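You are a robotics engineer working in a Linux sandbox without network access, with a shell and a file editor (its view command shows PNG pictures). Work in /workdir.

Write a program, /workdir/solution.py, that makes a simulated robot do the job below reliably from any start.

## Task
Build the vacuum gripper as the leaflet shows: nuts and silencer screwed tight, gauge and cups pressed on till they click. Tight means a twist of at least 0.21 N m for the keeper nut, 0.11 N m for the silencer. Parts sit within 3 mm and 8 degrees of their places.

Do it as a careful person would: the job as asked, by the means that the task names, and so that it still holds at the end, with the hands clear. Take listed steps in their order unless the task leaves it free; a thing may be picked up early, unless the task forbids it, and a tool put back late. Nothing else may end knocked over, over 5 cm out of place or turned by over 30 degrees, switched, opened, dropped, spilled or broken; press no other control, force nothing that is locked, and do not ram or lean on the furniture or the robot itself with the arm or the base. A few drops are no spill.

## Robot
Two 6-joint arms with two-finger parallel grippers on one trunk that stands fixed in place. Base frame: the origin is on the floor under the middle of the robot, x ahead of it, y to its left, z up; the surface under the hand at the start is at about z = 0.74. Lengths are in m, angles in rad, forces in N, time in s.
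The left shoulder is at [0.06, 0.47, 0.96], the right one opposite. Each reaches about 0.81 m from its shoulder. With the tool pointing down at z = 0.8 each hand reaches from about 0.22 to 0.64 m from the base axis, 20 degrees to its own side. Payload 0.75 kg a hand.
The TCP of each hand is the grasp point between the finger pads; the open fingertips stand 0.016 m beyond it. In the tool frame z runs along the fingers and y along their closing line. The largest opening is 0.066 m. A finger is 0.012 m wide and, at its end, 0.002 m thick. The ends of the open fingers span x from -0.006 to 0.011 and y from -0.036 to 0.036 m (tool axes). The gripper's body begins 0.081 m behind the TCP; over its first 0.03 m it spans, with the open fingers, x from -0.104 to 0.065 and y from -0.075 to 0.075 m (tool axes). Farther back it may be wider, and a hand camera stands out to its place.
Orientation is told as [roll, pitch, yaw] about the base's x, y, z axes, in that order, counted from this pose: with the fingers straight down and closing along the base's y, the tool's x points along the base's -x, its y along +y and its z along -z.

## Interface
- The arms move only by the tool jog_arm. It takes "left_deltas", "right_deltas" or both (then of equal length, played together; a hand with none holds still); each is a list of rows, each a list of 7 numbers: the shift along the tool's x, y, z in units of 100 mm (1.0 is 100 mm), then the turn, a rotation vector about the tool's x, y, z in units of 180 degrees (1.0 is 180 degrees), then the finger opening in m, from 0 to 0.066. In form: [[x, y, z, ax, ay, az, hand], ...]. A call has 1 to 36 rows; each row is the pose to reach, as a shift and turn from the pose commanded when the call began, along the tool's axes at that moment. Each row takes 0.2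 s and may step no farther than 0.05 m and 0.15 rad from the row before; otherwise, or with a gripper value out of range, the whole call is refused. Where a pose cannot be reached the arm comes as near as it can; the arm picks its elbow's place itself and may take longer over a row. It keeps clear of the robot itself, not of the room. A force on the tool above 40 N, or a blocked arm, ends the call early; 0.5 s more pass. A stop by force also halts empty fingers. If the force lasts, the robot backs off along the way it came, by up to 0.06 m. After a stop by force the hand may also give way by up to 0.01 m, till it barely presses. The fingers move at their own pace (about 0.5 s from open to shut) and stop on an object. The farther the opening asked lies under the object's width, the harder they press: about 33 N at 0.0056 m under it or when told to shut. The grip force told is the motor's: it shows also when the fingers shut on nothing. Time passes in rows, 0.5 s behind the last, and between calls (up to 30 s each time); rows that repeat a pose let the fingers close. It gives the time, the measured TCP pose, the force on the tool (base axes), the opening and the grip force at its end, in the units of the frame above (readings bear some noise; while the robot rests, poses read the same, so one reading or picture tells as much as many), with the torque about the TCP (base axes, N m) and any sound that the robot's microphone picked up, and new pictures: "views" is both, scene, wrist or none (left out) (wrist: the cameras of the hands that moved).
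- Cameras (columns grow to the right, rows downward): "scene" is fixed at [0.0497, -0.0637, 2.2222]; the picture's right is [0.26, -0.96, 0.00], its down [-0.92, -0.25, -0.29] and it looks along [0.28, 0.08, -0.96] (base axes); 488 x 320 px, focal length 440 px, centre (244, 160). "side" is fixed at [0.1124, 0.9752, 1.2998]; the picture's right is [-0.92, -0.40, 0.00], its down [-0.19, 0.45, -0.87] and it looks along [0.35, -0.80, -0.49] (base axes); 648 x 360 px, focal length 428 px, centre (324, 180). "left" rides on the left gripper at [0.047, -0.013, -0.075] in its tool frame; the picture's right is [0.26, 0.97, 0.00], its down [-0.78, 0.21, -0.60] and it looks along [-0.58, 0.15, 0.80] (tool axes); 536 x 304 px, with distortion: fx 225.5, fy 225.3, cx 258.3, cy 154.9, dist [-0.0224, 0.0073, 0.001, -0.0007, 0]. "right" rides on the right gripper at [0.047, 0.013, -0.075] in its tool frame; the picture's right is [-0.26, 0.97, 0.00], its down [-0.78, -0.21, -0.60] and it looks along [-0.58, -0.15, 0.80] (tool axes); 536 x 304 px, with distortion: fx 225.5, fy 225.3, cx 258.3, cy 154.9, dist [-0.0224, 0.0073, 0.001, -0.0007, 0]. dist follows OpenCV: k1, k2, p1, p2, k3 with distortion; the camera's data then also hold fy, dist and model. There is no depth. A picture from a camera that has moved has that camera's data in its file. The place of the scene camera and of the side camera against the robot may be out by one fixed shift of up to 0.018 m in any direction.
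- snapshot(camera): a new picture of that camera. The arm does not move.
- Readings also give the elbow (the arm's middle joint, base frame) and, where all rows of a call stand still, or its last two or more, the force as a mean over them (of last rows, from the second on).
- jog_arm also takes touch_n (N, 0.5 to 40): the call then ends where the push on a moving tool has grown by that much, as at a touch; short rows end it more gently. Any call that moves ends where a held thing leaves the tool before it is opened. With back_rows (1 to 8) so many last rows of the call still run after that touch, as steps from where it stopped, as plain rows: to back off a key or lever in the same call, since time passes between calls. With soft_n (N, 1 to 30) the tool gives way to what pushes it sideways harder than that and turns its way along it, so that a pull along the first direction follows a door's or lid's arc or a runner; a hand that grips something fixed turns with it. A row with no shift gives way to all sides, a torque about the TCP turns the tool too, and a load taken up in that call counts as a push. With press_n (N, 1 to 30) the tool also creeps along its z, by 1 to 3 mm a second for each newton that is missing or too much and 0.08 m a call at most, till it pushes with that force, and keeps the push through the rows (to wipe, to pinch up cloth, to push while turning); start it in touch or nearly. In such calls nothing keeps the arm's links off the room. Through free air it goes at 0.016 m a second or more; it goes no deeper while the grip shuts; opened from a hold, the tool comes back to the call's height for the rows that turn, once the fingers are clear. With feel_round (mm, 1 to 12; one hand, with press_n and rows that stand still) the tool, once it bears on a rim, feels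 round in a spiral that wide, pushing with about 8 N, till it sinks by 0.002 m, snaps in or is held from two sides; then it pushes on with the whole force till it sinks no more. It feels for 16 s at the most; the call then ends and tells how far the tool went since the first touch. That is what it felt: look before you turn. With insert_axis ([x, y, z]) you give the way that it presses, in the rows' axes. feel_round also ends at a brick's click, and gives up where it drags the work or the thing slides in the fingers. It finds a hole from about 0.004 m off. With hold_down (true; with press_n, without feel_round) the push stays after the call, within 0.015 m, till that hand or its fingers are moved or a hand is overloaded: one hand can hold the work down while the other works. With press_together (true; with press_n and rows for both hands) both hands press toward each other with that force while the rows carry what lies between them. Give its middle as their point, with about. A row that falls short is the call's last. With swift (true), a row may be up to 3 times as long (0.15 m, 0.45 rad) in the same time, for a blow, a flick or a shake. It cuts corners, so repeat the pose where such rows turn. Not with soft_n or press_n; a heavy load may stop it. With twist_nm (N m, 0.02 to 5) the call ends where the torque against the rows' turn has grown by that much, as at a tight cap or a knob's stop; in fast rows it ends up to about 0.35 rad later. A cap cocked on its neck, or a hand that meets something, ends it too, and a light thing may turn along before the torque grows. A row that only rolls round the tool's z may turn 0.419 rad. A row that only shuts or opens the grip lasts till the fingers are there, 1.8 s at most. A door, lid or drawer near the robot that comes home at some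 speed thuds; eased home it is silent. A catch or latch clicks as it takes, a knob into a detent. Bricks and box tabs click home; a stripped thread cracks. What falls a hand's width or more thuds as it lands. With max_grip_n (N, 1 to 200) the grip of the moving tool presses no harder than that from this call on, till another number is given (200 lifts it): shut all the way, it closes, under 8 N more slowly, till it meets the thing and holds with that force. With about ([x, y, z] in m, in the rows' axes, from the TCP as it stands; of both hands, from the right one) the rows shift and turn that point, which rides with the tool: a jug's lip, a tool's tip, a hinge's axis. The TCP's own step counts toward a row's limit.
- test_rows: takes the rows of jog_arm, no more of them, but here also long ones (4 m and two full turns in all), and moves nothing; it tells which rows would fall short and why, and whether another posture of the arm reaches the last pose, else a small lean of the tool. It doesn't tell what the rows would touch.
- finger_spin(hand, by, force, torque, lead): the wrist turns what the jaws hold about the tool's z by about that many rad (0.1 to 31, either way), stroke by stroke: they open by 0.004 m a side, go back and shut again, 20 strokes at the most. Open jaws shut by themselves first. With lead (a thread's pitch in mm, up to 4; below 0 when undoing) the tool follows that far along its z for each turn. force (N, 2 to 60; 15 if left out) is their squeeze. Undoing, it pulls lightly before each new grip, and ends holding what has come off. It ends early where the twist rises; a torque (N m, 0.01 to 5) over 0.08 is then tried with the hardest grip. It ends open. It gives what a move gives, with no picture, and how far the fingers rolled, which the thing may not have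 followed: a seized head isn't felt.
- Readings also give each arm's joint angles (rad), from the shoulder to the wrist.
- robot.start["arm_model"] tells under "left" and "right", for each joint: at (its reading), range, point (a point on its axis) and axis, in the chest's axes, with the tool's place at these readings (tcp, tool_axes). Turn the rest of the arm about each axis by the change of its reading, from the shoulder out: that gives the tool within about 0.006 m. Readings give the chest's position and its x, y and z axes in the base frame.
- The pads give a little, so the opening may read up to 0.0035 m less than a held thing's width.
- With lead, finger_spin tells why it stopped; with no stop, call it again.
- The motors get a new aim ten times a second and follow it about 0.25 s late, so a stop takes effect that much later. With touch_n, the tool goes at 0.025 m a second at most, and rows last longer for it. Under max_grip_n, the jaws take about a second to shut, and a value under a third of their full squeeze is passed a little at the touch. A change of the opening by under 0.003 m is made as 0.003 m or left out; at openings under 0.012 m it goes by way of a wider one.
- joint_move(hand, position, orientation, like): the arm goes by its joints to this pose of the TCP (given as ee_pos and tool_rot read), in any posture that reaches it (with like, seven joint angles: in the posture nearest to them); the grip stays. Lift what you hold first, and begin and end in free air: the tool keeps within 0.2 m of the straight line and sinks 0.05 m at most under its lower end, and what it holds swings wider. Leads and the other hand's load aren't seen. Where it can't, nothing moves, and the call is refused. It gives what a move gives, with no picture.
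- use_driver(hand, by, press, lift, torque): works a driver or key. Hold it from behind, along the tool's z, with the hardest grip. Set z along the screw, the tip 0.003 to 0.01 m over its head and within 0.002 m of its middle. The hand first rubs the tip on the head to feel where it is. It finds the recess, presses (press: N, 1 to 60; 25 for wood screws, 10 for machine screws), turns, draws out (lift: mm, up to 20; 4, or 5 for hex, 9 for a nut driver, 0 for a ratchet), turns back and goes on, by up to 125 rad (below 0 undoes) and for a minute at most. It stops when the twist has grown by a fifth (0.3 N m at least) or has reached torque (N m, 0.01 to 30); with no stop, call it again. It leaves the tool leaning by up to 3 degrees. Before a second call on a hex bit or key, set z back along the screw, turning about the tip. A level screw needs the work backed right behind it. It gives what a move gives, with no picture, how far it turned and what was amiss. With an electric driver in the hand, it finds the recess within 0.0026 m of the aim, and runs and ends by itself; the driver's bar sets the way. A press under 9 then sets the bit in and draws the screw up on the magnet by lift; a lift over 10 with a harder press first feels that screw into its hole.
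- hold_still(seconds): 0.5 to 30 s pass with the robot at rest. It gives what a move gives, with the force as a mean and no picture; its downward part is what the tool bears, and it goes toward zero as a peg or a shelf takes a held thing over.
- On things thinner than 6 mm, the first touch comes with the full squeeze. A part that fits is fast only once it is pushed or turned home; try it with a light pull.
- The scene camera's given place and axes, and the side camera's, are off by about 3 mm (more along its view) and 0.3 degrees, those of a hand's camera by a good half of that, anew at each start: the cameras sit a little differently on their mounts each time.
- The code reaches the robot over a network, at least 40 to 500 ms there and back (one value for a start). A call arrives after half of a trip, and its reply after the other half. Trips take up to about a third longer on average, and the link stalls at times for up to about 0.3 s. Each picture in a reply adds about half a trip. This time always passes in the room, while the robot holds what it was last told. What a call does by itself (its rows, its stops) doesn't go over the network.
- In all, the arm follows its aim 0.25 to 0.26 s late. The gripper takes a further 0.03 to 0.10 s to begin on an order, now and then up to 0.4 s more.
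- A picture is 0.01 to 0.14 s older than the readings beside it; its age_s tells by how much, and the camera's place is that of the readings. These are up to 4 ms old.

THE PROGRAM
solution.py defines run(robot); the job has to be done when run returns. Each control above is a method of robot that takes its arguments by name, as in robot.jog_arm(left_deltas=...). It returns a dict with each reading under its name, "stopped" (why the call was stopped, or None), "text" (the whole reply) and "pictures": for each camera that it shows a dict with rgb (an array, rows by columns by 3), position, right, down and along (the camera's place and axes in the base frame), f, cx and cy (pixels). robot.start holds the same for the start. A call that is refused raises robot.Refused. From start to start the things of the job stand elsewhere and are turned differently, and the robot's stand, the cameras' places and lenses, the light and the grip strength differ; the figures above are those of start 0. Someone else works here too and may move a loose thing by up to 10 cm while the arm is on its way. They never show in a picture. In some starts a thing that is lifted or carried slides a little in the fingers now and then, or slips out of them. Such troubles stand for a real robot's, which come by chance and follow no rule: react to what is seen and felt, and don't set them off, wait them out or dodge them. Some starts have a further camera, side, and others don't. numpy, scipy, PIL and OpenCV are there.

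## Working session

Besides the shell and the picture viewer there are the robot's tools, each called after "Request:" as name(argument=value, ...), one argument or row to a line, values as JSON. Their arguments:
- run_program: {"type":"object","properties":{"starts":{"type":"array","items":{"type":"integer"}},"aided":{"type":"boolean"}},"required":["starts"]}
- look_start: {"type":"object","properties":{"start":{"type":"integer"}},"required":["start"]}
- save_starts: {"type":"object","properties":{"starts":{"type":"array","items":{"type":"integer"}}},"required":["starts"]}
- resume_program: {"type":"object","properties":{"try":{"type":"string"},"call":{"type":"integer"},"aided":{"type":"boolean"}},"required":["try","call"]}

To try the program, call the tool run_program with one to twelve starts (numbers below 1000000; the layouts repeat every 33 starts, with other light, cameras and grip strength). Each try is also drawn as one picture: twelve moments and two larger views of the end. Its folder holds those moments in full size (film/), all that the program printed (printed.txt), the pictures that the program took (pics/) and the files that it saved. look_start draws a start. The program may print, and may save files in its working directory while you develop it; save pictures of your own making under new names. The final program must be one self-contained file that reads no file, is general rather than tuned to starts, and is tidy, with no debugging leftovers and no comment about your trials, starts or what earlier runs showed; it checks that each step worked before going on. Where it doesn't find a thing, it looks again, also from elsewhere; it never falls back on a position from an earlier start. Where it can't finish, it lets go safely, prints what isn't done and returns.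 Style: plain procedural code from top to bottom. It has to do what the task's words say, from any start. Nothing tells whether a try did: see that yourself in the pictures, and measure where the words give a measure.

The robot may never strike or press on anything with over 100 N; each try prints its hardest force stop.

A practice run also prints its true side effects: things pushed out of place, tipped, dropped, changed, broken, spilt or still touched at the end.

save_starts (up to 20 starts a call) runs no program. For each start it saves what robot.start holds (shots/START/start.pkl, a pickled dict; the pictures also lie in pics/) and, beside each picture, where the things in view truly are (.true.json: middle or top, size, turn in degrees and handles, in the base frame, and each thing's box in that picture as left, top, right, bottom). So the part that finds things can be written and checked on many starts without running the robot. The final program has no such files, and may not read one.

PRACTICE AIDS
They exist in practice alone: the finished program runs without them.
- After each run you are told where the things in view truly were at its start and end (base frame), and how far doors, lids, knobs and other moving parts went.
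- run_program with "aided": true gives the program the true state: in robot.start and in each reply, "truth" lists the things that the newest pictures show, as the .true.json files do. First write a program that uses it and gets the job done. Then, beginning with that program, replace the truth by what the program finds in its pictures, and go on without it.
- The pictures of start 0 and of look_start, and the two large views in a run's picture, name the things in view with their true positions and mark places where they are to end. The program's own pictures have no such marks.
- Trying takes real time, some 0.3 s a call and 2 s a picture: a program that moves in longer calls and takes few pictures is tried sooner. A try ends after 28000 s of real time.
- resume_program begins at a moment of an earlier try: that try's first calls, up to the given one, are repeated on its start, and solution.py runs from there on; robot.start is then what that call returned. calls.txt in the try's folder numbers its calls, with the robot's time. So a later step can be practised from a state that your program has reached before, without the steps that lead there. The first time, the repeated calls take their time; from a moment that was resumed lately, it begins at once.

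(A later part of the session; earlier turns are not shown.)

```bash
cd /workdir && cat src/h_handle.py src/j_job.py
```

```text
# --------------------------------------------------------- taking and placing

def sight_held(view):
    """Fits the held part to the picture, first as it was gripped and then as if it had slid, and notes how it lies."""
    arm = view["arm"]
    back, kind = inverse(arm["mount"]), arm["held"]["kind"]
    T, fits = back @ arm["in hand"], []
    for shift, angle, tries in ((0.0007, 0.005, 0), (0.0025, 0.06, 3), (0.005, 0.15, 4)):
        if len(fits) < 2 or max(f["match"] if f else 0 for f in fits) < 0.45:
            spread = spread_in(back[:3, :3], [shift, 0.0008, shift], [0.004, angle, 0.004])
            spread[:3] += np.cross(spread[3:].T, T[:3, 3] - apply(back, GRIP)).T
            fits.append(fit(view, kind["model"], T, spread, (), tries))
    found = max(zip(fits, (0, 0.12, 0.15)), key=lambda f: f[0]["match"] - f[1] if f[0] else 0)[0]
    say("  held", *["%s |" % fs(f) for f in fits], "SLID" * (found is not fits[0]), found and change(arm["in hand"], arm["mount"] @ found["T"]))  # dev
    if found and found["match"] > 0.42:
        arm["in hand"] = arm["mount"] @ found["T"]
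        return found
    return None


def held_pose(arm):
    return hand_pose(arm) @ arm["in hand"]


def steer(arm, T, tip, slack):
    """Brings the tool's point tip to its place under T, and turns the tool only where it is off by more than slack."""
    here = hand_pose(arm)
    if apart(here, T)[1] > slack and solve(arm, T) is not None:
        return move(arm, [solve(arm, T)], 0.06)
    return slide(arm, apply(T, tip) - apply(here, tip), tip, rest=1)


def approach(arm, part, frame, grip, shut=False):
    """Brings the hand to a part by sight, open round it unless shut."""
    kind, back = part["kind"], inverse(grip)
    make_way(arm)
    part["T"], arm["grip"] = frame, 0.0 if shut else opening_for(kind, grip)
    travel(arm, raised(arm, frame @ back, (frame @ back)[2, 3] + 0.045))
    rise, doubt = 0.045, 0.005
    for _ in range(7):
        view = look(arm)
        found = sight_part(view, part, [part["T"]], doubt)
        if found:
            seen_at(part, found["place"])
        elif rise:
            recognise(view, part, part["T"][:3, 3], 0.03) or give_up_place(part)
            raise Trouble("the %s is not as it was seen" % kind["name"])
        goal, doubt = part["T"] @ back, 0.001
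        moved = apart(goal, frame @ back)[0]
        if moved > 0.03 or (moved > 0.012 and stance_cost(arm, goal, hand_skin(arm["grip"]), blocks(part), 0.03) == math.inf):
            raise Trouble("the %s has moved" % kind["name"])
        miss, askew = apply(goal, GRIP) - apply(hand_pose(arm), GRIP), apart(hand_pose(arm), goal)[1]
        say("approach", kind["name"], "miss", mm(miss), "turn", mm(askew, 0), "off", mm((part["T"] - frame)[:3, 3]))  # dev
        if np.linalg.norm(miss) < 0.0013:
            break
        if rise < 0.04 or askew < 0.05:
            rise = 0.018 if rise > 0.04 else 0.0
        steer(arm, shifted(goal, rise * UP), GRIP, 0.05 if rise > 0.04 else 1)


def close_on(arm, part):
    """Shuts the fingers, which square the part between them."""
    kind, lies = part["kind"], inverse(hand_pose(arm)) @ part["T"]
    set_grip(arm, 0)
    if arm["opening"] > span(kind, lies) + 0.001:
        set_grip(arm, 0, 3)
    say("closed", mm(arm["opening"]))  # dev
    slack = 0.016 * max(0.0, skew_of(lies) - 0.1)
    if not -0.004 - slack < arm["opening"] - span(kind, lies) < 0.002 + slack:
        if arm["opening"] > 0.01:
            world["felt wrong"].append((kind, middle_of(part)))
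        give_up_place(part)
        raise Trouble("the fingers did not close on the %s" % kind["name"])
    lies, axis = inverse(hand_pose(arm)) @ part["T"], 2 * by_its_ends(lies)
    R, pinch = turn(np.cross(lies[:3, axis], [0, np.sign(lies[1, axis]), 0])) @ lies[:3, :3], apply(inverse(lies), GRIP)
    pinch[axis] = kind["height"] / 2 if axis else 0.0
    arm["in hand"] = pose(GRIP - R @ pinch, R)
    arm["held"], arm["hold"] = part, arm["opening"]
    part.update(T=None, dropped=False, fast=False)
    world["handled"].add(kind["name"])


def take(carry):
    """Grips a loose part as planned and lifts it."""
    arm, part = carry["arm"], carry["part"]
    approach(arm, part, carry["from"], carry["grip"])
    close_on(arm, part)
    slide(arm, 0.03 * UP, GRIP, 0.06)
    sight_held(look(arm))


def tow(carry):
    """Hooks the shut fingers into a bar's hole and draws it over the table."""
    arm, part = carry["arm"], carry["part"]
    approach(arm, part, carry["from"], carry["grip"], True)
    part.update(T=towed(part["T"], carry["tow"])[-1], seen=False)
    slide(arm, carry["tow"], GRIP, 0.04, rest=1)
    say("TOWED", mm(hand_pose(arm)[:3, 3]), *forces(arm))  # dev
    slide(arm, -0.003 * unit(carry["tow"]), GRIP, rest=1)
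    slide(arm, 0.04 * UP, GRIP, 0.06)
    inspect(part)


def let_go(arm, T, margin):
    """Opens the hand on the part at T and rises from it."""
    part, arm["held"] = arm["held"], None
    part.update(T=T, seen=False, hint=T[:3, 3].copy())
    set_grip(arm, arm["opening"] + margin + 0.001)
    anchor(arm)
    slide(arm, 0.03 * UP, GRIP, 0.06)


def set_down(arm, frame):
    """Puts the held part on the table, as frame has it."""
    part = arm["held"]
    corners = part["kind"]["corners"]
    above = frame @ inverse(arm["in hand"])
    travel(arm, raised(arm, above, above[2, 3] + 0.02))
    sight_held(look(arm))
    if apart(held_pose(arm), frame)[1] > 0.06:
        steer(arm, shifted(frame, 0.02 * UP) @ inverse(arm["in hand"]), GRIP, 0)
    for clear, speed, free in ((0.004, 0.03, True), (-0.003, 0.015, False)):
        lowest = min(apply(held_pose(arm), corners)[:, 2].min(), apply(hand_pose(arm), hand_skin(arm["opening"]))[:, 2].min() + 0.002)
        slide(arm, free * (frame - held_pose(arm))[:3, 3] * [1, 1, 0] + (TABLE + clear - lowest) * UP, GRIP, speed, rest=1, free=free)
    say("set down", mm(held_pose(arm)[:3, 3]), mm(held_pose(arm)[:3, 2], 0), *forces(arm))  # dev
    T = shifted(frame, (held_pose(arm) - frame)[:3, 3] * [1, 1, 0])
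    let_go(arm, T, 0.012)
    view = look(arm)
    found = sight_part(view, part, [T], 0.003)
    if found:
        seen_at(part, found["place"])
    elif not recognise(view, part, T[:3, 3], 0.08):
        give_up_place(part)


def put_away(arm):
    """Sets the held part down at the best free place, as near to upright as the hand can turn it."""
    part, grips = arm["held"], [(0.0, arm["in hand"])]
    kind, rows = part["kind"], blocks()
    for rests in (kind["rests"][:1], kind["rests"][1:]):
        spots = [spot @ rest for spot in free_spots(part, [arm], 8) for rest in rests]
        puts = [put for spot in spots for put in stances(arm, kind, spot, grips, 0.012, rows).values()]
        if puts:
            return set_down(arm, min(puts, key=lambda put: put[0] + 3 * np.linalg.norm((put[1] - hand_pose(arm))[:2, 3]))[1])
    T = held_pose(arm)
    spot = min(free_spots(part, [arm], 8), key=lambda spot: np.linalg.norm((spot - T)[:2, 3]))
    R = about_z(bearing(arm, spot[:3, 3]) - bearing(arm, T[:3, 3])) @ T[:3, :3]
    return set_down(arm, pose(spot[:3, 3] - UP * (kind["corners"] @ R[2]).min(), R))


def recover():
    """Frees the hands after a trouble, and looks after what was lost over the plate."""
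    for arm in world["arms"]:
        part, arm["held"] = arm["held"], None
        if part and set_grip(arm, 0, 3) and arm["opening"] > 0.004:
            arm["held"], arm["hold"] = part, arm["opening"]
            put_away(arm)
        elif part:
            part.update(T=None, seen=False, dropped=True, hint=held_pose(arm)[:3, 3])
            say("DROPPED", mm(part["hint"]))  # dev
        elif arm["grip"] == 0:
            set_grip(arm, arm["opening"] + 0.014)
        if not parked(arm) and hand_pose(arm)[2, 3] < TRAVEL:
            slide(arm, 0.03 * UP, GRIP, 0.06, free=False)
            anchor(arm)
        if part and part["T"] is None and floor_under(part["hint"]) > TABLE:
            part["T"] = pose([*part["hint"][:2], floor_under(part["hint"])])
            inspect(part)
# ------------------------------------------------------------------- the job

PLATE_VIEWS = [(-0.02, 0.03, 0.19, 0.0, 0.0), (0.0, 0.08, 0.09, 0.1, 0.9), (0.0, -0.03, 0.09, 0.3, -0.3), (-0.01, 0.09, 0.07, -0.1, -0.7)]


def learn(arm):
    """Looks at the plate from several sides, which tells how far the arm's readings are off; gives whether they agreed."""
    make_way(arm)
    for height in (0.0, 0.04, -0.02):
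        seen, skin, rows = 0, hand_skin(OPEN), blocks()
        for x, y, z, lean, twist in PLATE_VIEWS:
            point = world["plate"][:3, 3] + [x, y * arm["side"], max(0.07, z + height)]
            inward = unit((arm["shoulder"] - point) * [1, 1, 0])
            poses = (pose(point + back * inward, hand_axes(bearing(arm, point) + twist * arm["side"], tilt))
                     for back in np.arange(0, 0.3, 0.02) for tilt in np.arange(lean, 0.46, 0.05))
            T = next((T for T in poses if stance_cost(arm, T, skin, rows, 0.03) < 1.8), None)
            if T is not None:
                travel(arm, solve(arm, T))
                found = sight_plate(look(arm), tries=6)
                seen += bool(found)
                say("learn", arm["name"], fs(found), mm(arm["offsets"], 0), mm(world["plate"][:3, 3]))  # dev
        arm["learnt"] = seen > 2
        if arm["learnt"]:
            return True
        world["sightings"] = [sighting for sighting in world["sightings"] if sighting[0] is not arm]
        calibrate()
    return False


def get_ready(robot):
    """Finds the table and the plate, and sets both arms and the scene camera true by the plate."""
    world.update(robot=robot, arms=[make_arm(name, robot.start) for name in ("left", "right")], heard="", built=list(PLATE),
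                 sightings=[], errors=np.zeros(len(DOUBT)), doubt=np.diag(DOUBT ** 2), empty=[], handled=set(), leeway=0.0)
    world["parts"] = [{"kind": kind, "T": None, "hint": None, "seen": False, "dropped": False, "fast": False, "built": False}
                      for kind in KINDS.values() for _ in range(kind["count"])]
    for arm in world["arms"]:
        move(arm, [raised(arm, hand_pose(arm), 0.97), PARK])
    for _ in range(3):
        view = take_picture("scene")
        find_table(view)
        plate = find_plate(view)
        if plate is not None:
            break
    else:
        raise Trouble("the plate is not found")
    view["T"] = shifted(view["T"], (PLATE_TOP - plate[2, 3]) * UP)
    world["plate"] = world["plate guess"] = pose([*plate[:2, 3], PLATE_TOP], plate[:3, :3])
    survey_scene(view)
    if not all(learn(arm) for arm in world["arms"]):
        raise Trouble("a hand's camera does not find the plate")
    world["shift"] = (world["plate"] - plate)[:3, 3]
    say("shift", mm(world["shift"]))  # dev


def astray(part, kind):
    """Whether a loose part lies, or was dropped and may lie, or stands on the plate while another kind is being fitted."""
    return part["T"] is not None and (not upright(part["T"]) or (part["dropped"] and not part["seen"])
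                                      or (part["kind"] is not kind and floor_under(middle_of(part)) > TABLE))


def plan_tidying(kind):
    """A carry that sees to a stray part at once, before what is to be built bars the way to it."""
    for part in world["parts"]:
        if part["built"] or not astray(part, kind) or judged(part):
            continue
        if not part["seen"]:
            inspect(part)
        if astray(part, kind):
            carry = plan_aside(part, part_blocks(part)) if upright(part["T"]) else plan_righting(part) or plan_rescue(part)
            if carry:
                return carry
            part["judged"] = part["T"].copy()
    return None


def next_carry(kind, seat):
    """What to carry next toward this seat: stray parts and one that stands on the plate come first, those hard to reach last."""
    carry = plan_tidying(kind)
    loose = [part for part in loose_parts(kind) if part["T"] is not None]
    in_the_way = [part for part in loose if floor_under(middle_of(part)) > TABLE][:1]
    loose = in_the_way or loose
    standing = [part for part in loose if upright(part["T"])]
    if carry is None and not in_the_way:
        carry = plan_ahead()
    if carry is None and standing:
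        carry = plan_part(standing, seat)
    for part in loose:
        if carry is None and upright(part["T"]):
            carry = plan_nearer(part) if kind["round"] else plan_towing(part)
        elif carry is None and part["seen"]:
            carry = plan_righting(part) or plan_rescue(part)
    return carry or next(filter(None, map(plan_clearing, loose)), None)


def work_on(kind, local, record):
    """Does the next thing needed for a seat on the plate; gives the part once it is home there."""
    seat = world["plate"] @ local
    part = next((part for part in loose_parts(kind) if on_seat(part, seat)), None)
    if part and not part["seen"]:
        inspect(part)
    elif part and kind["joint"] != "thread" and is_home(part, seat, 0.0029 if record["pushes"] else 0.002):
        return part
    elif part and record["pushes"] < 2:
        if kind["joint"] != "thread":
            push_again(part, seat)
        elif screw_tight(part, seat):
            return part
        record["pushes"] += 1
    else:
        carry, record["pushes"] = next_carry(kind, seat), 0
        if carry is None:
            world["leeway"] = 0.002 * min(record["misses"], 3)
            record["misses"] += 1
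            for part in loose_parts(kind):
                if part["T"] is not None and not part["seen"]:
                    inspect(part)
            raise Trouble("no %s is found that can be taken" % kind["name"])
        say("PLAN", kind["name"], mm(local[:2, 3], 0), carry["arm"]["name"], carry.get("final", "tow"), round(carry["cost"], 2), "lean", round(math.degrees(math.acos(min(1, -carry["grip"][2, 2])))), "from", mm(carry["from"][:3, 3], 0), "to", carry["to"] is not None and mm(carry["to"][:3, 3], 0))  # dev
        if "tow" in carry:
            tow(carry)
        elif carry["final"]:
            take(carry)
            seat_held(carry["arm"], seat)
        else:
            take(carry)
            put_away(carry["arm"]) if carry["to"] is None else set_down(carry["arm"], carry["to"])
    return None


def fill_seat(kind, local, look_round):
    """Fits a part of this kind at its place on the plate, with fresh starts after troubles; gives whether it is home."""
    record = {"pushes": 0, "misses": 0}
    world["empty"], world["felt wrong"], world["leeway"] = [], [], 0.0
    for _ in range(24):
        try:
            if look_round:
                recover()
                survey(kind)
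            part, look_round = work_on(kind, local, record), any(part["T"] is None for part in loose_parts(kind))
            if part:
                part.update(T=world["plate"] @ local, built=True)
                world["built"] += [(shape, local @ place) for shape, place in kind["model"]]
                say("BUILT", kind["name"], mm(local[:2, 3], 0))  # dev
                return True
        except (Trouble, world["robot"].Refused) as trouble:
            print("Trying again: %s." % trouble)
            say("TROUBLE", trouble)  # dev
            look_round = True
        if record["misses"] > 4:
            break
    return False


def clear_hands():
    for _ in range(3):
        try:
            recover()
            return make_way()
        except (Trouble, world["robot"].Refused) as trouble:
            print("While clearing the hands: %s." % trouble)


def run(robot):
    left = [(KINDS[name], x, y, k == 0) for name, places in STEPS for k, (x, y) in enumerate(places)]
    try:
        get_ready(robot)
    except (Trouble, robot.Refused) as trouble:
        print("Cannot begin: %s." % trouble)
    else:
        while left and fill_seat(left[0][0], at_mm(*left[0][1:3], left[0][0]["seat"]), left[0][3]):
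            left.pop(0)
    if "furniture" in world:
        clear_hands()
    print("Not fitted: %s." % ", ".join(step[0]["name"] for step in left) if left else "The vacuum gripper is built.")
```

```bash
cd /workdir && cat src/i_fit.py
```

```text
# ------------------------------------------------------- pushing and screwing

PUSH = {"loose": 8, "tight": 16, "snap": 24, "thread": 4}
PITCH = {"nut": 0.00125, "silencer": 0.0015}
TWIST = {"nut": 0.3, "silencer": 0.2}
SWAY = 0.0025 * np.array([(1, 0, 0), (-1, 0, 0), (0, 1, 0), (0, -1, 0), (0, 0, 0)])


def offer(arm, local):
    """Looks at the held part and the plate; gives the part's pose, the pose that it is to have, and whether both were seen."""
    view, kind = look(arm), arm["held"]["kind"]
    held = sight_held(view)
    T = inverse(arm["mount"]) @ arm["in hand"]
    found = sight_plate(view, [(shape, T @ place) for shape, place in kind["model"]] + loose_bodies(view))
    show(view, [(kind["model"], T)] + ([(world["built"], found["T"])] if found else []), "offer")  # dev
    goal, T = held_pose(arm) @ inverse(view["T"] @ T) @ world["plate"] @ local, held_pose(arm)
    if kind["round"]:
        goal = goal @ pose(np.zeros(3), about_z(yaw_of(inverse(goal) @ T)))
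    say("offer", fs(found), "miss", mm(goal[:3, 3] - T[:3, 3]), "turn", mm(turn_vector(goal[:3, :3] @ T[:3, :3].T), 0), truth_of(kind["name"], T[:3, 3]))  # dev
    return T, goal, np.array([bool(held), bool(found)])


def line_up(arm, frame):
    """Brings the held part to just above where it enters its seat, frame; gives the tool's pose for the part when home."""
    kind, local = arm["held"]["kind"], inverse(world["plate"]) @ frame
    rise, slack = (0.018, 0.035) if kind["round"] else (0.028, 0.012)
    travel(arm, solve(arm, shifted(frame, (kind["entry"] + rise) * UP) @ inverse(arm["in hand"])))
    sightings = np.zeros(2)
    for k in range(10):
        T, goal, seen = offer(arm, local)
        sightings += seen
        if k > 0 and not sightings.all():
            raise Trouble("the %s is not seen" % ("plate" if sightings[0] else kind["name"]))
        if k > 2 and (T - goal)[2, 3] > kind["entry"] + rise + 0.007:
            raise Trouble("the %s is held up over its place" % kind["name"])
        if rise < 0.004 and np.linalg.norm((goal - T)[:2, 3]) < 0.0005 + 0.0001 * max(0, k - 4):
            break
        turning = k < 6 and apart(T, goal)[1] > slack * (1 if rise > 0.01 and k < 3 else 2.5)
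        rise = max(rise, 0.012) if turning else 0.008 if rise > 0.01 else 0.003
        steer(arm, shifted(goal, (kind["entry"] + rise) * UP) @ inverse(arm["in hand"]), arm["in hand"][:3, 3], 0 if turning else 1)
    return shifted(hand_pose(arm), (goal - held_pose(arm))[:3, 3])


def height_over(arm, home):
    return apply(hand_pose(arm), GRIP)[2] - apply(home, GRIP)[2]


def press(arm, home, force, limit, depth, sways=0):
    """Sinks along the upright line through the tool's pose home, pushing from force up to limit (N) where it is held up,
    till it is depth below home or clicks; then eases off. Up to sways times it sways to all sides, which frees a part jammed askew."""
    trim, height, still, world["heard"] = np.zeros(3), height_over(arm, home), 0, ""
    swayed, off = math.inf, (apply(hand_pose(arm), GRIP) - apply(home, GRIP)) * [1, 1, 0]
    for _ in range(40):
        trim = np.clip(trim - 0.5 * off, -0.003, 0.003)
        T = shifted(home, (height - 0.0015) * UP + trim)
        if still and sways and (height < swayed - 0.0005 or height > 0.002):
            sways, swayed, still = sways - 1, height, -1
            reply = bear(arm, [shifted(T, d) for d in np.repeat(SWAY, 2, 0)], 0.85 * force)
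            say("sway")  # dev
        else:
            reply = bear(arm, [T], force)
        sunk, height = height - height_over(arm, home), height_over(arm, home)
        off = (apply(hand_pose(arm), GRIP) - apply(home, GRIP)) * [1, 1, 0]
        say("press %.1f h" % force, mm(height), "d", change(shifted(home, height * UP), hand_pose(arm)), *forces(arm))  # dev
        still = still + 1 if sunk < 0.0004 and force >= limit else 0
        if reply["stopped"] or height < -depth or still > 1 or clicked() or np.linalg.norm(off) > (0.005 if force > 9 else 0.008):
            break
        force = min(limit, force + float(np.clip(2.5 - 1000 * sunk, -1, 2.5)) + 0.1 * force * (sunk < 0.0004))
    if not reply["stopped"] and limit > 5:
        bear(arm, [shifted(home, height * UP)] * 2, -1)


def clicked():
    return "snap" in world["heard"] or "click" in world["heard"]


def push_in(arm, home):
    """Pushes the held part as far home as the grip allows, or to where its thread begins; gives whether it went in."""
    part, foot = arm["held"], arm["in hand"][:3, 3]
    joint, entry = part["kind"]["joint"], part["kind"]["entry"]
    last = {"loose": 0.002, "thread": 0.009}.get(joint, entry - 0.003)
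    for height in (max(entry - 0.007, last), last):
        if height_over(arm, home) > height + 0.002:
            slide(arm, (height - height_over(arm, home)) * UP, foot, 0.02, rest=1, free=False)
            say("entered", mm(height), mm(height_over(arm, home)), *forces(arm))  # dev
            if joint in ("loose", "thread") and height_over(arm, home) > height + 0.004:
                break
    press(arm, home, 3.0, PUSH[joint], {"tight": -0.001, "loose": 0.0}.get(joint, 0.002))
    part["fast"] = clicked()
    return part["fast"] or height_over(arm, home) < last + 0.001 * (joint == "loose")


def push_top(arm, part, local):
    """From just above a part that stands in its seat, pushes it home with the shut fingertips on its top."""
    kind, seat = part["kind"], world["plate"] @ local
    tip = np.array([0.0025 - 0.006 * np.clip(hand_pose(arm)[2, 0] / 0.15, -1, 1), 0, 0.016])
    set_grip(arm, 0)
    slide(arm, apply(part["T"], (kind["height"] + 0.002) * UP) - apply(hand_pose(arm), tip), tip, rest=1)
    home = shifted(hand_pose(arm), apply(seat, kind["height"] * UP) - apply(hand_pose(arm), tip))
    press(arm, home, 4.0, {"loose": 10, "tight": 27, "snap": 31}[kind["joint"]], 0.007, 4)
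    part["fast"] = clicked() or abs(height_over(arm, home)) < 0.0035
    if part["fast"] and kind["joint"] == "snap" and not clicked():
        print("The %s is down, but no click was heard." % kind["name"])
    say("TOP", mm(height_over(arm, home)), clicked())  # dev
    part["T"] = shifted(seat, max(0.0, height_over(arm, home)) * UP)
    anchor(arm)
    slide(arm, 0.015 * UP, GRIP, 0.06)
    set_grip(arm, kind["width"] + 0.02)
    sight_seated(arm, part, local)


def swing(arm, T, axis, angle, sink=0.0, pace=0.135, **options):
    """Turns the tool from T about the upright through axis while it sinks."""
    n = int(abs(angle) / pace) + 2
    steps = np.minimum(np.minimum(np.arange(n) + 0.6, n - np.arange(n) - 0.4), 1)
    path = [solve(arm, nudged(T, s * np.array([0, 0, -sink, 0, 0, angle]), axis)) for s in np.cumsum(steps) / steps.sum()]
    return follow(arm, [q for q in path if q is not None] or [arm["q"] + arm["offsets"]], **options)


def seen_height(arm):
    """How high the hand's camera sees the held part over the plate; nan where the plate is not seen."""
    view, T = look(arm), inverse(arm["mount"]) @ arm["in hand"]
    found = fit_plate(view, [(shape, T @ place) for shape, place in arm["held"]["kind"]["model"]] + loose_bodies(view))
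    return (inverse(found["T"]) @ T)[2, 3] if found else math.nan


def start_thread(arm, home, seat):
    """Gives the held part a first turn on its thread; gives whether it then withstands a light pull."""
    kind = arm["held"]["kind"]
    arc = arc_of(arm, kind, seat, arm["in hand"], blocks())[0]
    start, axis = shifted(home, height_over(arm, home) * UP), (home @ arm["in hand"])[:3, 3]
    swing(arm, start, axis, -arc, pace=0.1, free=False, push=4, twist_nm=TWIST[kind["name"]])
    T, before = hand_pose(arm), seen_height(arm)
    bear(arm, [shifted(T, 0.006 * UP)] * 3, 0)
    say("PULL", mm(height_over(arm, T)), "seen %.1f" % (1000 * before), "to %.1f" % (1000 * seen_height(arm)), "from", mm(height_over(arm, home) - height_over(arm, T)), "arc %.1f" % arc, *forces(arm))  # dev
    return not (height_over(arm, T) > 0.0025 and seen_height(arm) > before + 0.0032)


def draw_out(arm, home):
    """Lifts the held part off its seat; gives whether it came along."""
    try:
        slide(arm, (arm["held"]["kind"]["entry"] + 0.012 - height_over(arm, home)) * UP, GRIP, 0.04)
    except Trouble:
        return False
    return True


def seat_held(arm, seat):
    """Brings the held part into its seat and lets it go there."""
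    part = arm["held"]
    kind, local = part["kind"], inverse(world["plate"]) @ seat
    for attempt in range(3):
        seat = world["plate"] @ local
        put = seat_stances(arm, kind, seat, [(0.0, arm["in hand"])], blocks()).get(0)
        if not put:
            raise Trouble("the %s cannot be seated as it lies in the hand" % kind["name"])
        home = line_up(arm, put[1])
        went_in, height = push_in(arm, home), height_over(arm, home)
        if went_in and (kind["joint"] != "thread" or start_thread(arm, home, seat) or attempt == 2):
            break
        say("NOT IN")  # dev
        if not draw_out(arm, home):
            break
    else:
        raise Trouble("the %s does not go into its place" % kind["name"])
    let_go(arm, shifted(world["plate"] @ local, max(0.0, height) * UP), 0.008)
    if sight_seated(arm, part, local) and kind["joint"] in ("tight", "snap") and on_seat(part, seat) and not part["fast"]:
        push_top(arm, part, local)


def sight_seated(arm, part, local):
    """Looks at a part just let go on its seat, from elsewhere too if need be; gives whether the hand is still above it."""
    view = look(arm)
    sight_plate(view, loose_bodies(view))
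    found = sight_part(view, part, [part["T"], world["plate"] @ local], 0.001)
    if found:
        seen_at(part, found["place"])
    else:
        inspect(part)
    say("SEATED", part["kind"]["name"], part["T"] is not None and mm((inverse(world["plate"]) @ part["T"] - local)[:3, 3]), truth_of(part["kind"]["name"], (world["plate"] @ local)[:3, 3]))  # dev
    return bool(found)


def on_seat(part, seat):
    """Whether a part stands over its seat, no higher than where it enters."""
    if part["T"] is None or not upright(part["T"]):
        return False
    x, y, z = apply(inverse(seat), part["T"][:3, 3])
    square = part["kind"]["round"] or abs(math.sin(yaw_of(part["T"]) - yaw_of(seat))) < 0.05
    return square and math.hypot(x, y) < 0.003 and -0.004 < z < part["kind"]["entry"] + 0.003


def is_home(part, seat, slack):
    return on_seat(part, seat) and part["T"][2, 3] < seat[2, 3] + slack and (part["kind"]["joint"] == "loose" or part["fast"])


def push_again(part, seat):
    """Comes back to a part that stands too high in its seat, and pushes on its top."""
    kind, local, rows = part["kind"], inverse(world["plate"]) @ seat, blocks(part)
    grips = [(lean ** 2, grip_at([0, 0, kind["height"] + 0.01], lean)) for lean in LEANS]
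    gets = [stances(arm, kind, seat, grips, -kind["width"], rows) for arm in world["arms"]]
    plan = cheapest(best_carry(arm, grips, get, get) for arm, get in zip(world["arms"], gets))
    if plan:
        approach(plan["arm"], part, pose(part["T"][:3, 3], plan["from"][:3, :3]), plan["grip"] @ at_mm(0, 0, -12))
        push_top(plan["arm"], part, local)


def screw_tight(part, seat):
    """Turns a part on its thread, stroke by stroke, till it stops two strokes in a row; gives whether it is down and tight."""
    kind, rows = part["kind"], blocks(part)
    pitch, twist = PITCH[kind["name"]] / (2 * math.pi), TWIST[kind["name"]]
    options = [(*arc_of(arm, kind, seat, grip, rows), cost + 0.5 * parked(arm), arm, grip)
               for arm in world["arms"] for cost, grip in grips_of(kind)]
    arc, frame, _, arm, grip = max(options, key=lambda option: option[0] - option[2] if option[0] else -math.inf)
    if not arc:
        return False
    say("SCREW", arm["name"], "arc %.2f" % arc, "lean %.0f" % math.degrees(math.acos(min(1, -grip[2, 2]))))  # dev
    approach(arm, part, pose(part["T"][:3, 3], frame[:3, :3]), grip)
    tool_at = lambda angle: pose(part["T"][:3, 3], about_z(-angle) @ frame[:3, :3]) @ inverse(grip)
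    easiest = min(np.arange(0, max(arc - 0.5, 0.01), 0.1), key=lambda angle: strain(arm, tool_at(angle + 0.25)))
    first, begin, total, looked, seated, stops = part["T"][2, 3], 0.0, 0.0, 0.0, 0.0, 0
    while total < 50:
        start, arm["grip"] = hand_pose(arm), 0.0
        stroke, pace = (min(arc, 0.5), 0.05) if stops else (arc, 0.135)
        reply = swing(arm, start, part["T"][:3, 3], -stroke, pitch * stroke, pace, free=False, push=2, wait=1 + stops, twist_nm=twist)
        turned = (yaw_of(start) - yaw_of(hand_pose(arm)) + 0.5) % (2 * math.pi) - 0.5
        gripped = abs(arm["opening"] - kind["width"]) < 0.005
        say("turned %.2f of %.2f total %.1f" % (turned, stroke, total + turned), *forces(arm))  # dev
        stops = stops + 1 if "torque" in (reply["stopped"] or "") else 0
        total += max(turned, 0.4)
        part["T"][2, 3] = max(seat[2, 3], part["T"][2, 3] - pitch * turned)
        arm["grip"] = kind["width"] + 0.016
        if reply["stopped"]:
            set_grip(arm, arm["grip"])
            anchor(arm)
            slide(arm, apply(part["T"], [0, 0, kind["hold"]]) - apply(hand_pose(arm), GRIP), GRIP, rest=1)
        end, begin = begin + turned, easiest if stops else 0.0
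        swing(arm, tool_at(end), part["T"][:3, 3], end - begin, wait=1)
        if total > looked + 3 or stops or not gripped:
            found = sight_part(look(arm), part, [part["T"]], 0.001)
            if found:
                part["T"][:3, 3] += 0.6 * (found["place"] - part["T"])[:3, 3]
                seated += (total - looked) * (part["T"][2, 3] < seat[2, 3] + 0.0007)
            elif not gripped:
                give_up_place(part)
                raise Trouble("the %s came off" % kind["name"])
            looked = total
            say("  at", mm((part["T"] - seat)[:3, 3]), "seated %.1f" % seated, truth_of(kind["name"], seat[:3, 3]))  # dev
        down = part["T"][2, 3] < seat[2, 3] + 0.0022
        if (stops > 1 and down) or stops > 3 or seated > 14 or (total > 16 and not down and part["T"][2, 3] > first - 0.0012):
            break
        miss = apply(part["T"], [0, 0, kind["hold"]]) - apply(hand_pose(arm), GRIP)
        if np.linalg.norm(miss) > (0.0015 if stops else 0.003):
            slide(arm, miss, GRIP, rest=1)
    slide(arm, 0.03 * UP, GRIP, 0.06)
    if down and stops < 2 and seated > 14:
        print("The %s is down and as tight as the fingers can turn it." % kind["name"])
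    return down and (stops > 1 or seated > 14)
```

```bash
cd /workdir && cat src/g_survey.py
```

```text
# ------------------------------------------------------------ finding the parts

NEAR = 0.14


def find_table(view):
    """Notes the outline of the table's top, which may go on in the shade of the robot's stand."""
    grid = level_grid([0.5, 0.0], 0.9)
    blue = cv2.morphologyEx(np.uint8(from_above(view, SHADE["table"], grid) > 0.6), cv2.MORPH_OPEN, np.ones((5, 5)))
    _, labels, stats, _ = cv2.connectedComponentsWithStats(cv2.dilate(blue, np.ones((7, 7))))
    top = grid[(labels == 1 + np.argmax(stats[1:, cv2.CC_STAT_AREA])) & (blue > 0)]
    top = np.vstack([top, top[top[:, 0] < 0.215] * [0, 1, 1] + [0.155, 0, 0]])
    world["table"] = cv2.approxPolyDP(cv2.convexHull(np.float32(top[:, :2])), 0.004, True)[:, 0].astype(float)


def find_plate(view):
    """The plate's pose as the scene camera has it, or None. Its ends are told apart by the brass: a nipple at one, a ring at the other."""
    back, fits = inverse(view["T"]), []
    spread = spread_in(back[:3, :3], [0.005, 0.005, 0.008], [0, 0, 0.05])
    circle = 0.0115 * np.array([about_z(a)[:, 0] for a in np.arange(12) * math.pi / 6])
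    for _, T in seek(view, MANIFOLD, [0.45, 0.0], 0.5, 3)[:2]:
        for half_turn in (0, math.pi):
            found = fit(view, PLATE, back @ pose([*T[:2, 3], PLATE_TOP], T[:3, :3] @ about_z(half_turn)), spread, (), 4)
            if found and found["match"] > 0.3:
                T = view["T"] @ found["T"]
                ends = [sample(view["rgb"], pixels(view, apply(found["T"], size * circle + [0, y, 0.006]))).mean(0) @ [1, 0, -1]
                        for y in (0.118, -0.118) for size in (0.25, 1)]
                fits.append((found["count"] * (1 + 0.3 * np.sign(np.dot(ends, [1, -1, -1, 1]))), T))
    return max(fits, key=lambda f: f[0])[1] if fits else None


def find_furniture(view):
    """Notes the robot's stand, the leaflet, which leans back from its front edge, and the rail."""
    world["furniture"], world["covers"] = [block(pose(np.zeros(3)), 0.173, 0.6, 0, 0.885)], []
    grid = level_grid([0.5, 0.0], 0.8) + 0.012 * UP
    things = np.uint8((from_above(view, SHADE["any"], grid) > 0.6) & (inset(grid) > 0.01))
    things = cv2.morphologyEx(cv2.medianBlur(things, 5), cv2.MORPH_OPEN, np.ones((31, 21)))
    count, labels, stats, _ = cv2.connectedComponentsWithStats(things)
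    if count > 1:
        sheet = grid[labels == 1 + np.argmax(stats[1:, cv2.CC_STAT_AREA])]
        edge = np.array([sheet[sheet[:, 1] == y][0] for y in np.unique(sheet[:, 1])])
        lines = [(about_z(a), x) for a in np.arange(-0.7, 0.7, 0.01) for x in (edge @ about_z(a))[::5, 0]]
        R, x = max(lines, key=lambda line: np.exp(-((edge @ line[0][:, 0] - line[1]) / 0.004) ** 2).sum())
        along = (edge @ R)[abs(edge @ R[:, 0] - x) < 0.008, 1]
        front, half = pose(R @ [x, (along.min() + along.max()) / 2, TABLE], R), np.ptp(along) / 2 + 0.002
        world["furniture"] += [block(front @ at_mm(96 + 13 * k, 0), 0.1, half + 0.006, 0, TABLE + 0.0225 * (k + 1)) for k in range(14)]
        wedge = [(x, y, z) for y in (-half, half) for x, z in ((-0.002, 0), (0.155, 0.27), (0.25, 0))]
        world["covers"].append((apply(front, wedge), SHADE))
    cover_furniture(view)
    for score, T in seek(view, RAIL, [0.45, 0.0], 0.75, 3)[:1]:
        if score > 0.3:
            world["furniture"].append(block(T, 0.023, 0.103, 0, TABLE + 0.022))
            world["covers"].append((apply(T, RAIL["corners"] * [1.15, 1.03, 1]), ["grey", "white"]))


def loose_parts(kind):
    held = [arm["held"] for arm in world["arms"]]
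    return [part for part in world["parts"] if part["kind"] is kind and not part["built"] and all(part is not other for other in held)]


def middle_of(part):
    return apply(part["T"], part["kind"]["height"] / 2 * UP)


def shoulder_distance(point):
    return min(np.linalg.norm(point[:2] - arm["shoulder"][:2]) for arm in world["arms"])


def noted(record, kind, T):
    """How often a place near T is noted for this kind."""
    return sum(other is kind and np.linalg.norm(T[:2, 3] - point[:2]) < 0.025 for other, point in world[record])


def seen_at(part, T):
    """Takes note of a close sighting, which stays as a hint should the part get lost."""
    part.update(T=T, seen=True, hint=T[:3, 3].copy())


def give_up_place(part):
    """Takes note that a part is not where it was thought to be."""
    say("GONE", part["kind"]["name"], mm(middle_of(part), 0))  # dev
    world["empty"].append((part["kind"], middle_of(part)))
    part.update(T=None, seen=False)


def cover_furniture(view):
    for points, materials in world["covers"]:
        cover(view, points, materials)
    for y in (118, -118):
        cover(view, apply(world["plate"] @ at_mm(0, y), box_corners(13, 13, 0, 10)), ["bronze", "orange"])


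def cover_parts(view):
    for part in world["parts"]:
        if part["T"] is not None:
            cover(view, apply(part["T"], part["kind"]["corners"]))


def survey_scene(view):
    """Finds the loose parts in the scene camera's picture, but keeps what a hand's camera saw where the picture bears it out."""
    find_table(view)
    cover(view, apply(shifted(world["plate"], (TABLE - PLATE_TOP) * UP), MANIFOLD["corners"]), ["grey", "white", "black", "any"])
    find_furniture(view)
    cover_furniture(view)
    for part in world["parts"]:
        if part["T"] is None or part["built"]:
            continue
        if floor_under(middle_of(part)) > TABLE:
            part["seen"] = False
        elif not part["seen"] or colour_fit(view, part["kind"], part["T"], 0.005)[0] < 0.2:
            part.update(T=None, seen=False)
    cover_parts(view)
    for kind in KINDS.values():
        survey_kind(view, kind, 0.25 if sum(other is kind for other, _ in world["empty"]) < 2 else 0.75, 0.75)


def survey_kind(view, kind, least_near, least_far):
    """Gives the lost parts of a kind the places where the scene camera's picture shows their colours with at least these scores,
    near where one last was and far from there. A place counts for more where the part would stand upright."""
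    lost = [part for part in loose_parts(kind) if part["T"] is None]
    away = lambda part, T: NEAR if part["hint"] is None else np.linalg.norm(part["hint"][:2] - T[:2, 3])
    places = [T for _, T in (seek(view, kind, [0.45, 0.0], 0.75, len(lost) + 5) if lost else ())
              if shoulder_distance(T[:3, 3]) < 0.8 and not noted("empty", kind, T)
              and (kind["name"] in world["handled"] or floor_under(T[:3, 3]) == TABLE)]
    while lost:
        fits = [(score, T, min(away(part, T) for part in lost)) for score, T in (colour_fit(view, kind, T) for T in places)]
        fits = [(score, T, gap) for score, T, gap in fits if score > (least_near if gap <= NEAR else least_far)]
        if not fits:
            return
        score, T, _ = max(fits, key=lambda f: f[0] + 0.2 * upright(f[1]) + 0.2 * (f[2] < NEAR))
        if not kind["round"]:
            spread = spread_in(view["T"][:3, :3].T, [0.004, 0.004, 0], [0, 0, 0.08])
            found = fit(view, kind["model"], inverse(view["T"]) @ T, spread)
            T = view["T"] @ found["T"] if found else T
        say("scene", kind["name"], "%.2f" % score, mm(T[:3, 3], 0), "%.1f" % T[2, 2])  # dev
        lost.sort(key=lambda part: -away(part, T))
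        part = lost.pop()
        part["score"] = score  # dev
        part.update(T=T, seen=False, hint=T[:3, 3].copy() if score > 0.7 else part["hint"])
        cover(view, apply(T, kind["corners"]))


def loose_bodies(view, skip=None):
    """The loose parts near the camera, which may hide things from it."""
    near = [part for part in world["parts"] if part["T"] is not None and not part["built"] and part is not skip
            and np.linalg.norm((part["T"] - view["T"])[:3, 3]) < 0.25]
    return [(shape, inverse(view["T"]) @ part["T"] @ local) for part in near for shape, local in part["kind"]["model"]]


def clash(kind, T, other):
    """Whether a part of this kind at T would take the room of another."""
    gap = np.linalg.norm((apply(T, kind["height"] / 2 * UP) - middle_of(other))[:2])
    return gap < 0.3 * (kind["width"] + other["kind"]["width"]) + 0.003


def sight_part(view, part, guesses, doubt, known=()):
    """Fits a loose part to a hand's picture near each guess of its pose; gives the best fit, with its pose under 'place', or None.
    The known parts, and those of its kind that are built in, are never taken for it."""
    kind, back, fits = part["kind"], inverse(view["T"]), []
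    known = [*known, *(other for other in world["parts"] if other["kind"] is kind and other["built"])]
    for T in guesses:
        on_plate = floor_under(T[:3, 3]) > TABLE
        yaw = 0 if kind["round"] and abs(T[2, 2]) > 0.95 else (40 if kind["round"] else 10) * doubt
        spread = spread_in(back[:3, :3], [doubt, doubt, 0.004 if on_plate else 0.0015], [0.025 if on_plate else 0.004] * 2 + [yaw])
        fixed = [(shape, back @ world["plate"] @ local) for shape, local in world["built"]]
        found = fit(view, kind["model"], back @ T, spread, fixed + loose_bodies(view, part), 4)
        place = view["T"] @ found["T"] if found else None
        if found and not any(clash(kind, place, other) for other in known):
            fits.append(dict(found, place=place, colour=colour_fit(view, kind, place)[0]))
    found = max(fits, key=lambda f: f["match"] + 0.5 * f["colour"] - 0.005 * f["surprise"], default=None)
    say("  part", kind["name"], fs(found), found and "c%.2f" % found["colour"], found and "up%.2f" % found["place"][2, 2])  # dev
    show(view, [(kind["model"], found["T"])] if found else [], "part")  # dev
    least = 0.45 if found and (upright(found["place"]) or doubt < 0.002) else 0.52
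    return found if found and found["match"] > least and found["count"] > 12 and found["match"] + 0.5 * found["colour"] > 0.6 else None


def recognise(view, part, centre, radius):
    """Looks for a part around centre in a hand's picture, however it lies, and notes its pose; gives whether it was found."""
    kind = part["kind"]
    others = [other for other in world["parts"] if other is not part and other["T"] is not None]
    sure = [other for other in others if other["kind"] is kind or (other["seen"] and not other["built"])]
    cover_furniture(view)
    for other in others:
        if other["built"]:
            cover(view, apply(other["T"], other["kind"]["corners"]), other["kind"]["materials"])
    guesses = [T for T in [part["T"]] if T is not None] + [T for score, T in seek(view, kind, centre, radius, 5) if score > 0.12][:20]
    for x, y in dict(STEPS)[kind["name"]]:
        seat = world["plate"] @ at_mm(x, y, kind["seat"])
        if np.linalg.norm(seat[:2, 3] - centre[:2]) < radius and kind["name"] in world["handled"]:
            guesses = [shifted(seat, height * UP) for height in np.arange(0, kind["entry"] + 0.002, 0.009)] + guesses
    guesses = [T for T in guesses if noted("felt wrong", kind, T) < 2 and noted("empty", kind, T) < 3
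               and not any(clash(kind, T, other) for other in sure)]
    found = sight_part(view, part, guesses[:12], 0.007, sure)
    if not found or (radius > 0.1 and found["count"] * found["match"] < 17):
        return False
    if found["colour"] < 0.03 and floor_under(found["place"][:3, 3]) == TABLE:
        return False
    seen_at(part, found["place"])
    for other in others:
        if not other["built"] and not other["seen"] and clash(kind, part["T"], other):
            other["T"] = None
    return True


def look_at(point, distance, twist):
    """A picture of point from a hand's camera, from the side that twist asks for; None where no arm gets there."""
    skin, rows, options = hand_skin(OPEN), blocks(), []
    for arm in world["arms"]:
        for heading in np.linspace(-1.2, 1.2, 7):
            for lean in (-0.3, -0.1, 0.1, 0.3, 0.5):
                R = hand_axes(bearing(arm, point) + heading, lean)
                T = pose(point - R @ apply(arm["mount"], distance * UP), R)
                if strain(arm, T) < math.inf and clearance(T, skin, rows) > 0.015:
                    options.append((strain(arm, T) + abs(heading - twist) + 2 * (lean + 0.2) ** 2 + 0.5 * parked(arm), arm, T))
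    if not options:
        return None
    _, arm, T = min(options, key=lambda option: option[0])
    make_way(arm)
    arm["grip"] = OPEN
    travel(arm, solve(arm, T))
    view = look(arm)
    if floor_under(point) > TABLE:
        sight_plate(view, loose_bodies(view))
    return view


def inspect(part):
    """Looks closely at where a part is thought to be, from several sides if need be."""
    point = middle_of(part)
    for distance, twist in ((0.17, 0.0), (0.2, 1.2), (0.2, -1.2)):
        view = look_at(point, distance, twist)
        if view and recognise(view, part, point, 0.04):
            return
    give_up_place(part)


def sweep(kind):
    """Looks for the lost parts of a kind with the hands' cameras: where they last were, and then all over the table."""
    places = [np.array([x, y, TABLE]) for y in np.arange(-0.63, 0.82, 0.18) for x in (0.27, 0.44, 0.61, 0.76)]
    places = [place for place in places if inset(place) > 0.03 and shoulder_distance(place) < 0.8]
    lost = [part for part in loose_parts(kind) if part["T"] is None]
    hints = [part["hint"] for part in lost if part["hint"] is not None]
    stops = [(np.array([*hint[:2], floor_under(hint)]), twist) for hint in hints for twist in (0.0, 1.0, -1.0)]
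    near = stops[0][0] if stops else world["plate"][:3, 3]
    for point, twist in stops + [(place, 0.0) for place in sorted(places, key=lambda place: np.linalg.norm(place - near))]:
        view = look_at(point, 0.24, twist) if lost else None
        while view and lost and recognise(view, lost[-1], point, NEAR):
            lost.pop()


def survey(kind):
    """Looks over the table with the arms out of the way, and makes sure of the parts of this kind and of any that was carried."""
    make_way()
    view = take_picture("scene")
    view["T"] = shifted(view["T"], world["shift"])
    survey_scene(view)
    for other in KINDS.values():
        if other is kind or other["name"] in world["handled"]:
            sweep(other)
    cover_parts(view)
    for other in KINDS.values():
        survey_kind(view, other, 0.25, 0.25)
```

```bash
cd /workdir && head -5 runs/033_start507/calls.txt | cut -c1-400; grep -n -i -E "stop|force" runs/033_start507/calls.txt | cut -c1-220 | head -40; ls runs/033_start507/film
```

```text
1 5.2 s jog_arm
2 9.6 s jog_arm
3 9.7 s snapshot
4 18.2 s jog_arm
5 18.3 s snapshot
00_0s.png
01_119s.png
02_293s.png
03_654s.png
04_966s.png
05_1309s.png
06_1677s.png
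07_2024s.png
08_2312s.png
09_2626s.png
10_3146s.png
11_3559s.png
```

```bash
cd /workdir && cat src/b_shapes.py | sed -n 60,141p; cat op.py
```

```text
    "white": [(0.23, -0.22, 0.45, 0.05, 0.05, 0.22)],
    "black": [(0.2, -0.15, -1.05, 0.08, 0.08, 0.22), (0.02, 0, -1.3, 0.08, 0.06, 0.2), (0.11, -0.075, -0.7, 0.05, 0.04, 0.17)],
    "blue": [(-0.38, 0.3, -0.8, 0.12, 0.09, 0.3)],
    "bronze": [(0.5, -0.62, -0.28, 0.08, 0.14, 0.2), (0.36, -0.45, -0.65, 0.09, 0.14, 0.25)],
    "orange": [(0.82, -0.82, -0.15, 0.1, 0.14, 0.3), (0.64, -0.5, 0.08, 0.08, 0.08, 0.15)],
    "green": [(-0.45, -0.58, -0.2, 0.17, 0.17, 0.4)],
    "red": [(0.75, -0.14, -0.75, 0.22, 0.1, 0.4)],
}
SHADE = {name: number for number, name in enumerate([*MATERIALS, "any"])}


def box_corners(half_x, half_y, low, high):
    return np.array([(x, y, z) for x in (-half_x, half_x) for y in (-half_y, half_y) for z in (low, high)]) / 1000


def flat_kind(name, model, corners, points, material):
    """A thing known by the colour of its level top at these points."""
    paint = np.array([(*np.array(point) / 1000, 0, 0, 1, SHADE[material]) for point in points])
    return {"name": name, "model": model, "corners": corners, "paint": paint, "materials": [material], "round": False, "even": False,
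            "rests": [pose(np.zeros(3), about_z(a)) for a in np.radians(np.arange(0, 180, 7.5))]}


def round_kind(name, profile, marks, bands):
    """A turned part. bands give its colours as (height, radius, height, radius, material); it rests on any wide face of its hull."""
    ring = [about_z(a) for a in np.radians(np.arange(0, 360, 30))]
    paint = []
    for z0, r0, z1, r1, material in bands:
        n = max(1, round(math.hypot(z1 - z0, r1 - r0) / 6))
        for z, r in np.linspace((z0, r0), (z1, r1), 2 * n + 1)[1::2]:
            paint += [(*R @ (r, 0, z) / 1000, *R @ (z1 - z0, 0, r0 - r1) * r / n, SHADE[material]) for R in ring]
    corners = np.array([R @ (r, 0, z) / 1000 for z, r in profile for R in ring])
    height = profile[-1][0]
    even = profile == [(round(height - z, 1), r) for z, r in profile[::-1]]
    hull = cv2.convexHull(np.float32([(side * r, z) for z, r in profile for side in (1, -1)]))[:, 0]
    rests = [np.eye(4)]
    for dr, dz in np.roll(hull, -1, 0) - hull:
        if math.hypot(dr, dz) > 12 and (dz > 0 or (dz == 0 and dr < 0 and not even)):
            tilt = about_y(math.atan2(dz, dr))
            rest = pose(-tilt[:, 2] * [height / 2000, 0, 0] - UP * (corners @ tilt[2]).min(), tilt)
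            rests += [pose(np.zeros(3), about_z(a)) @ rest for a in np.radians(np.arange(0, (180 if even else 360) if dz else 1, 20))]
    return {"name": name, "model": [(turned_shape(profile, marks), np.eye(4))], "corners": corners, "paint": np.array(paint),
            "materials": sorted({band[4] for band in bands}), "round": True, "even": even, "rests": rests}


def part_kind(kind, count, steps, hold, width, seat, entry, joint):
    """steps: (half length, radius, top) of the upright blocks that enclose it; hold: the height at which it is gripped;
    seat: the height of its foot over the plate when it is home; entry: how far above that it first meets its mate."""
    return dict(kind, count=count, steps=np.array(steps) / 1000, height=steps[-1][2] / 1000, hold=hold / 1000, width=width / 1000,
                seat=seat, entry=entry / 1000, joint=joint)


MANIFOLD = flat_kind("manifold", PLATE, np.vstack([box_corners(79, 165, 0, 10), box_corners(62, 145, 47, 47)]),
                     [(x, y, 20) for x in (-70, -25, 25, 70) for y in (-155, -100, -35, 35, 100, 155)], "any")
RAIL = flat_kind("rail", [], box_corners(20, 100, 0, 22), [(x, y, 22) for x in (-13, 13) for y in range(-95, 96, 19)], "grey")
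KINDS = {kind["name"]: kind for kind in (
    part_kind(flat_kind("bar", BAR, box_corners(18, 90, 0, 10),
                        [(x, y, 10) for x in (-14, 14) for y in (-86, -50, -30, -10, 10, 30, 50, 86)], "orange"),
              2, [(75, 21, 10)], 10, 36, 4, 36, "loose"),
    part_kind(round_kind("cup", [(0, 10.4), (10, 10.4), (18.4, 23), (22.6, 23), (26, 17), (35, 24), (36, 24)], [(36, 24, 0)],
                         [(18.4, 23, 22.6, 23, "red"), (26, 17, 35, 24, "red"), (36, 24, 36, 6, "red")]),
              4, [(0, 24, 36)], 28, 47, 40, 10, "snap"),
    part_kind(round_kind("cartridge", [(0, 7.9), (1.2, 9), (30.8, 9), (32, 7.9)], [(32, 7.9, 0)],
                         [(0, 0, 0, 8, "green"), (1, 9, 31, 9, "green"), (32, 8, 32, 0, "green")]),
              1, [(0, 9, 32)], 31, 18, -14, 19.5, "tight"),
    part_kind(round_kind("nut", [(0, 8.5), (7.4, 8.5), (7.4, 14.5), (21, 14.5)], [(21, 14.5, 0), (21, 4.2, 1)],
                         [(7.4, 9, 7.4, 14.5, "black"), (7.4, 14.5, 21, 14.5, "black"), (21, 14.5, 21, 0, "black")]),
              2, [(0, 15, 21)], 17, 29, 13.5, 7.5, "thread"),
    part_kind(round_kind("gauge", [(0, 11), (12.7, 11), (12.7, 19), (25.6, 19), (27.5, 17.2)], [(27.5, 17.2, -1)],
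                         [(12.7, 12, 12.7, 19, "blue"), (12.7, 19, 25.6, 19, "blue"), (27.5, 16, 27.5, 3, "white")]),
              1, [(0, 19, 27.5)], 21, 37.5, 3, 10, "snap"),
    part_kind(round_kind("silencer", [(0, 16.8), (19.5, 16.8), (19.5, 16.5), (35.4, 16.5), (37.5, 14.4)], [],
                         [(0, 12, 0, 16.8, "grey"), (0, 16.8, 35.4, 16.5, "grey"), (37.5, 15, 37.5, 0, "white")]),
              1, [(0, 17, 37.5)], 28, 33, 0.5, 21, "thread"),
    part_kind(round_kind("filter", [(0, 6), (1, 7), (29, 7), (30, 6)], [(30, 6, 0)],
                         [(0, 0, 0, 6, "bronze"), (1, 7, 29, 7, "bronze"), (30, 6, 30, 0, "bronze")]),
              4, [(0, 7, 30)], 29, 14, -14, 14, "tight"),
    part_kind(round_kind("stem", [(0, 15), (3, 15), (3, 11), (38.5, 11), (40, 9.5), (40, 5), (49, 5), (50, 3.8)],
                         [(3, 15, 0), (38.5, 11, 0), (50, 3.8, 0)],
                         [(0, 8, 0, 15, "grey"), (3, 15, 3, 11, "grey"), (3, 11, 38.5, 11, "grey"), (40, 11, 40, 0, "grey")]),
              4, [(0, 15, 3), (0, 11, 40), (0, 6, 50)], 30, 22, 0, 17, "loose"))}
STEPS = [("cartridge", [(0, -118)]), ("filter", PORTS), ("stem", PORTS), ("bar", STUDS), ("nut", STUDS),
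         ("gauge", [(0, 118)]), ("silencer", [(0, -118)]), ("cup", PORTS)]
"""pictures of a clean run"""
from worlds import *
import json
def pic(run,s,n):
    f=[f for f in glob.glob('/workdir/runs/%s_start%d/pics/%03d_*.png'%(run,s,n)) if 'side' not in f][0];j=json.load(open(f[:-3]+'json'));j['rgb']=cv2.imread(f)[...,::-1];return re.search(r'_([a-z]+).png',f)[1],j
def hand_view(run,s,n,opening=0.066):
    name,j=pic(run,s,n);arm=[a for a in world['arms'] if a['name']==name][0];arm['q']=solve(arm,camera_pose(j)@inverse(arm['given mount']));arm['opening']=opening
    class R:
        def snapshot(s,camera): return {'pictures':{camera:j}}
    world['robot']=R();world['heard']='';return look(arm)
def scene_world(run,s):
    """the world as after the first survey of a clean run"""
    get(s%33);N=sorted(int(re.search(r'/(\d+)_scene',f)[1]) for f in glob.glob('/workdir/runs/%s_start%d/pics/*_scene.png'%(run,s)))
    world.pop('plate');world.pop('table colours',None);v=make_view('scene',pic(run,s,N[1])[1]);find_table(v);P=find_plate(v)
    world['shift']=UP*(PLATE_TOP-P[2,3]);v['T']=shifted(v['T'],world['shift']);P[2,3]=PLATE_TOP;world['plate']=P
    for p in world['parts']: p.update(T=None,seen=False,hint=None)
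    survey_scene(v);return v,N
def scene_view(run,s,n):
    v=make_view('scene',pic(run,s,n)[1]);v['T']=shifted(v['T'],world['shift']);return v
```

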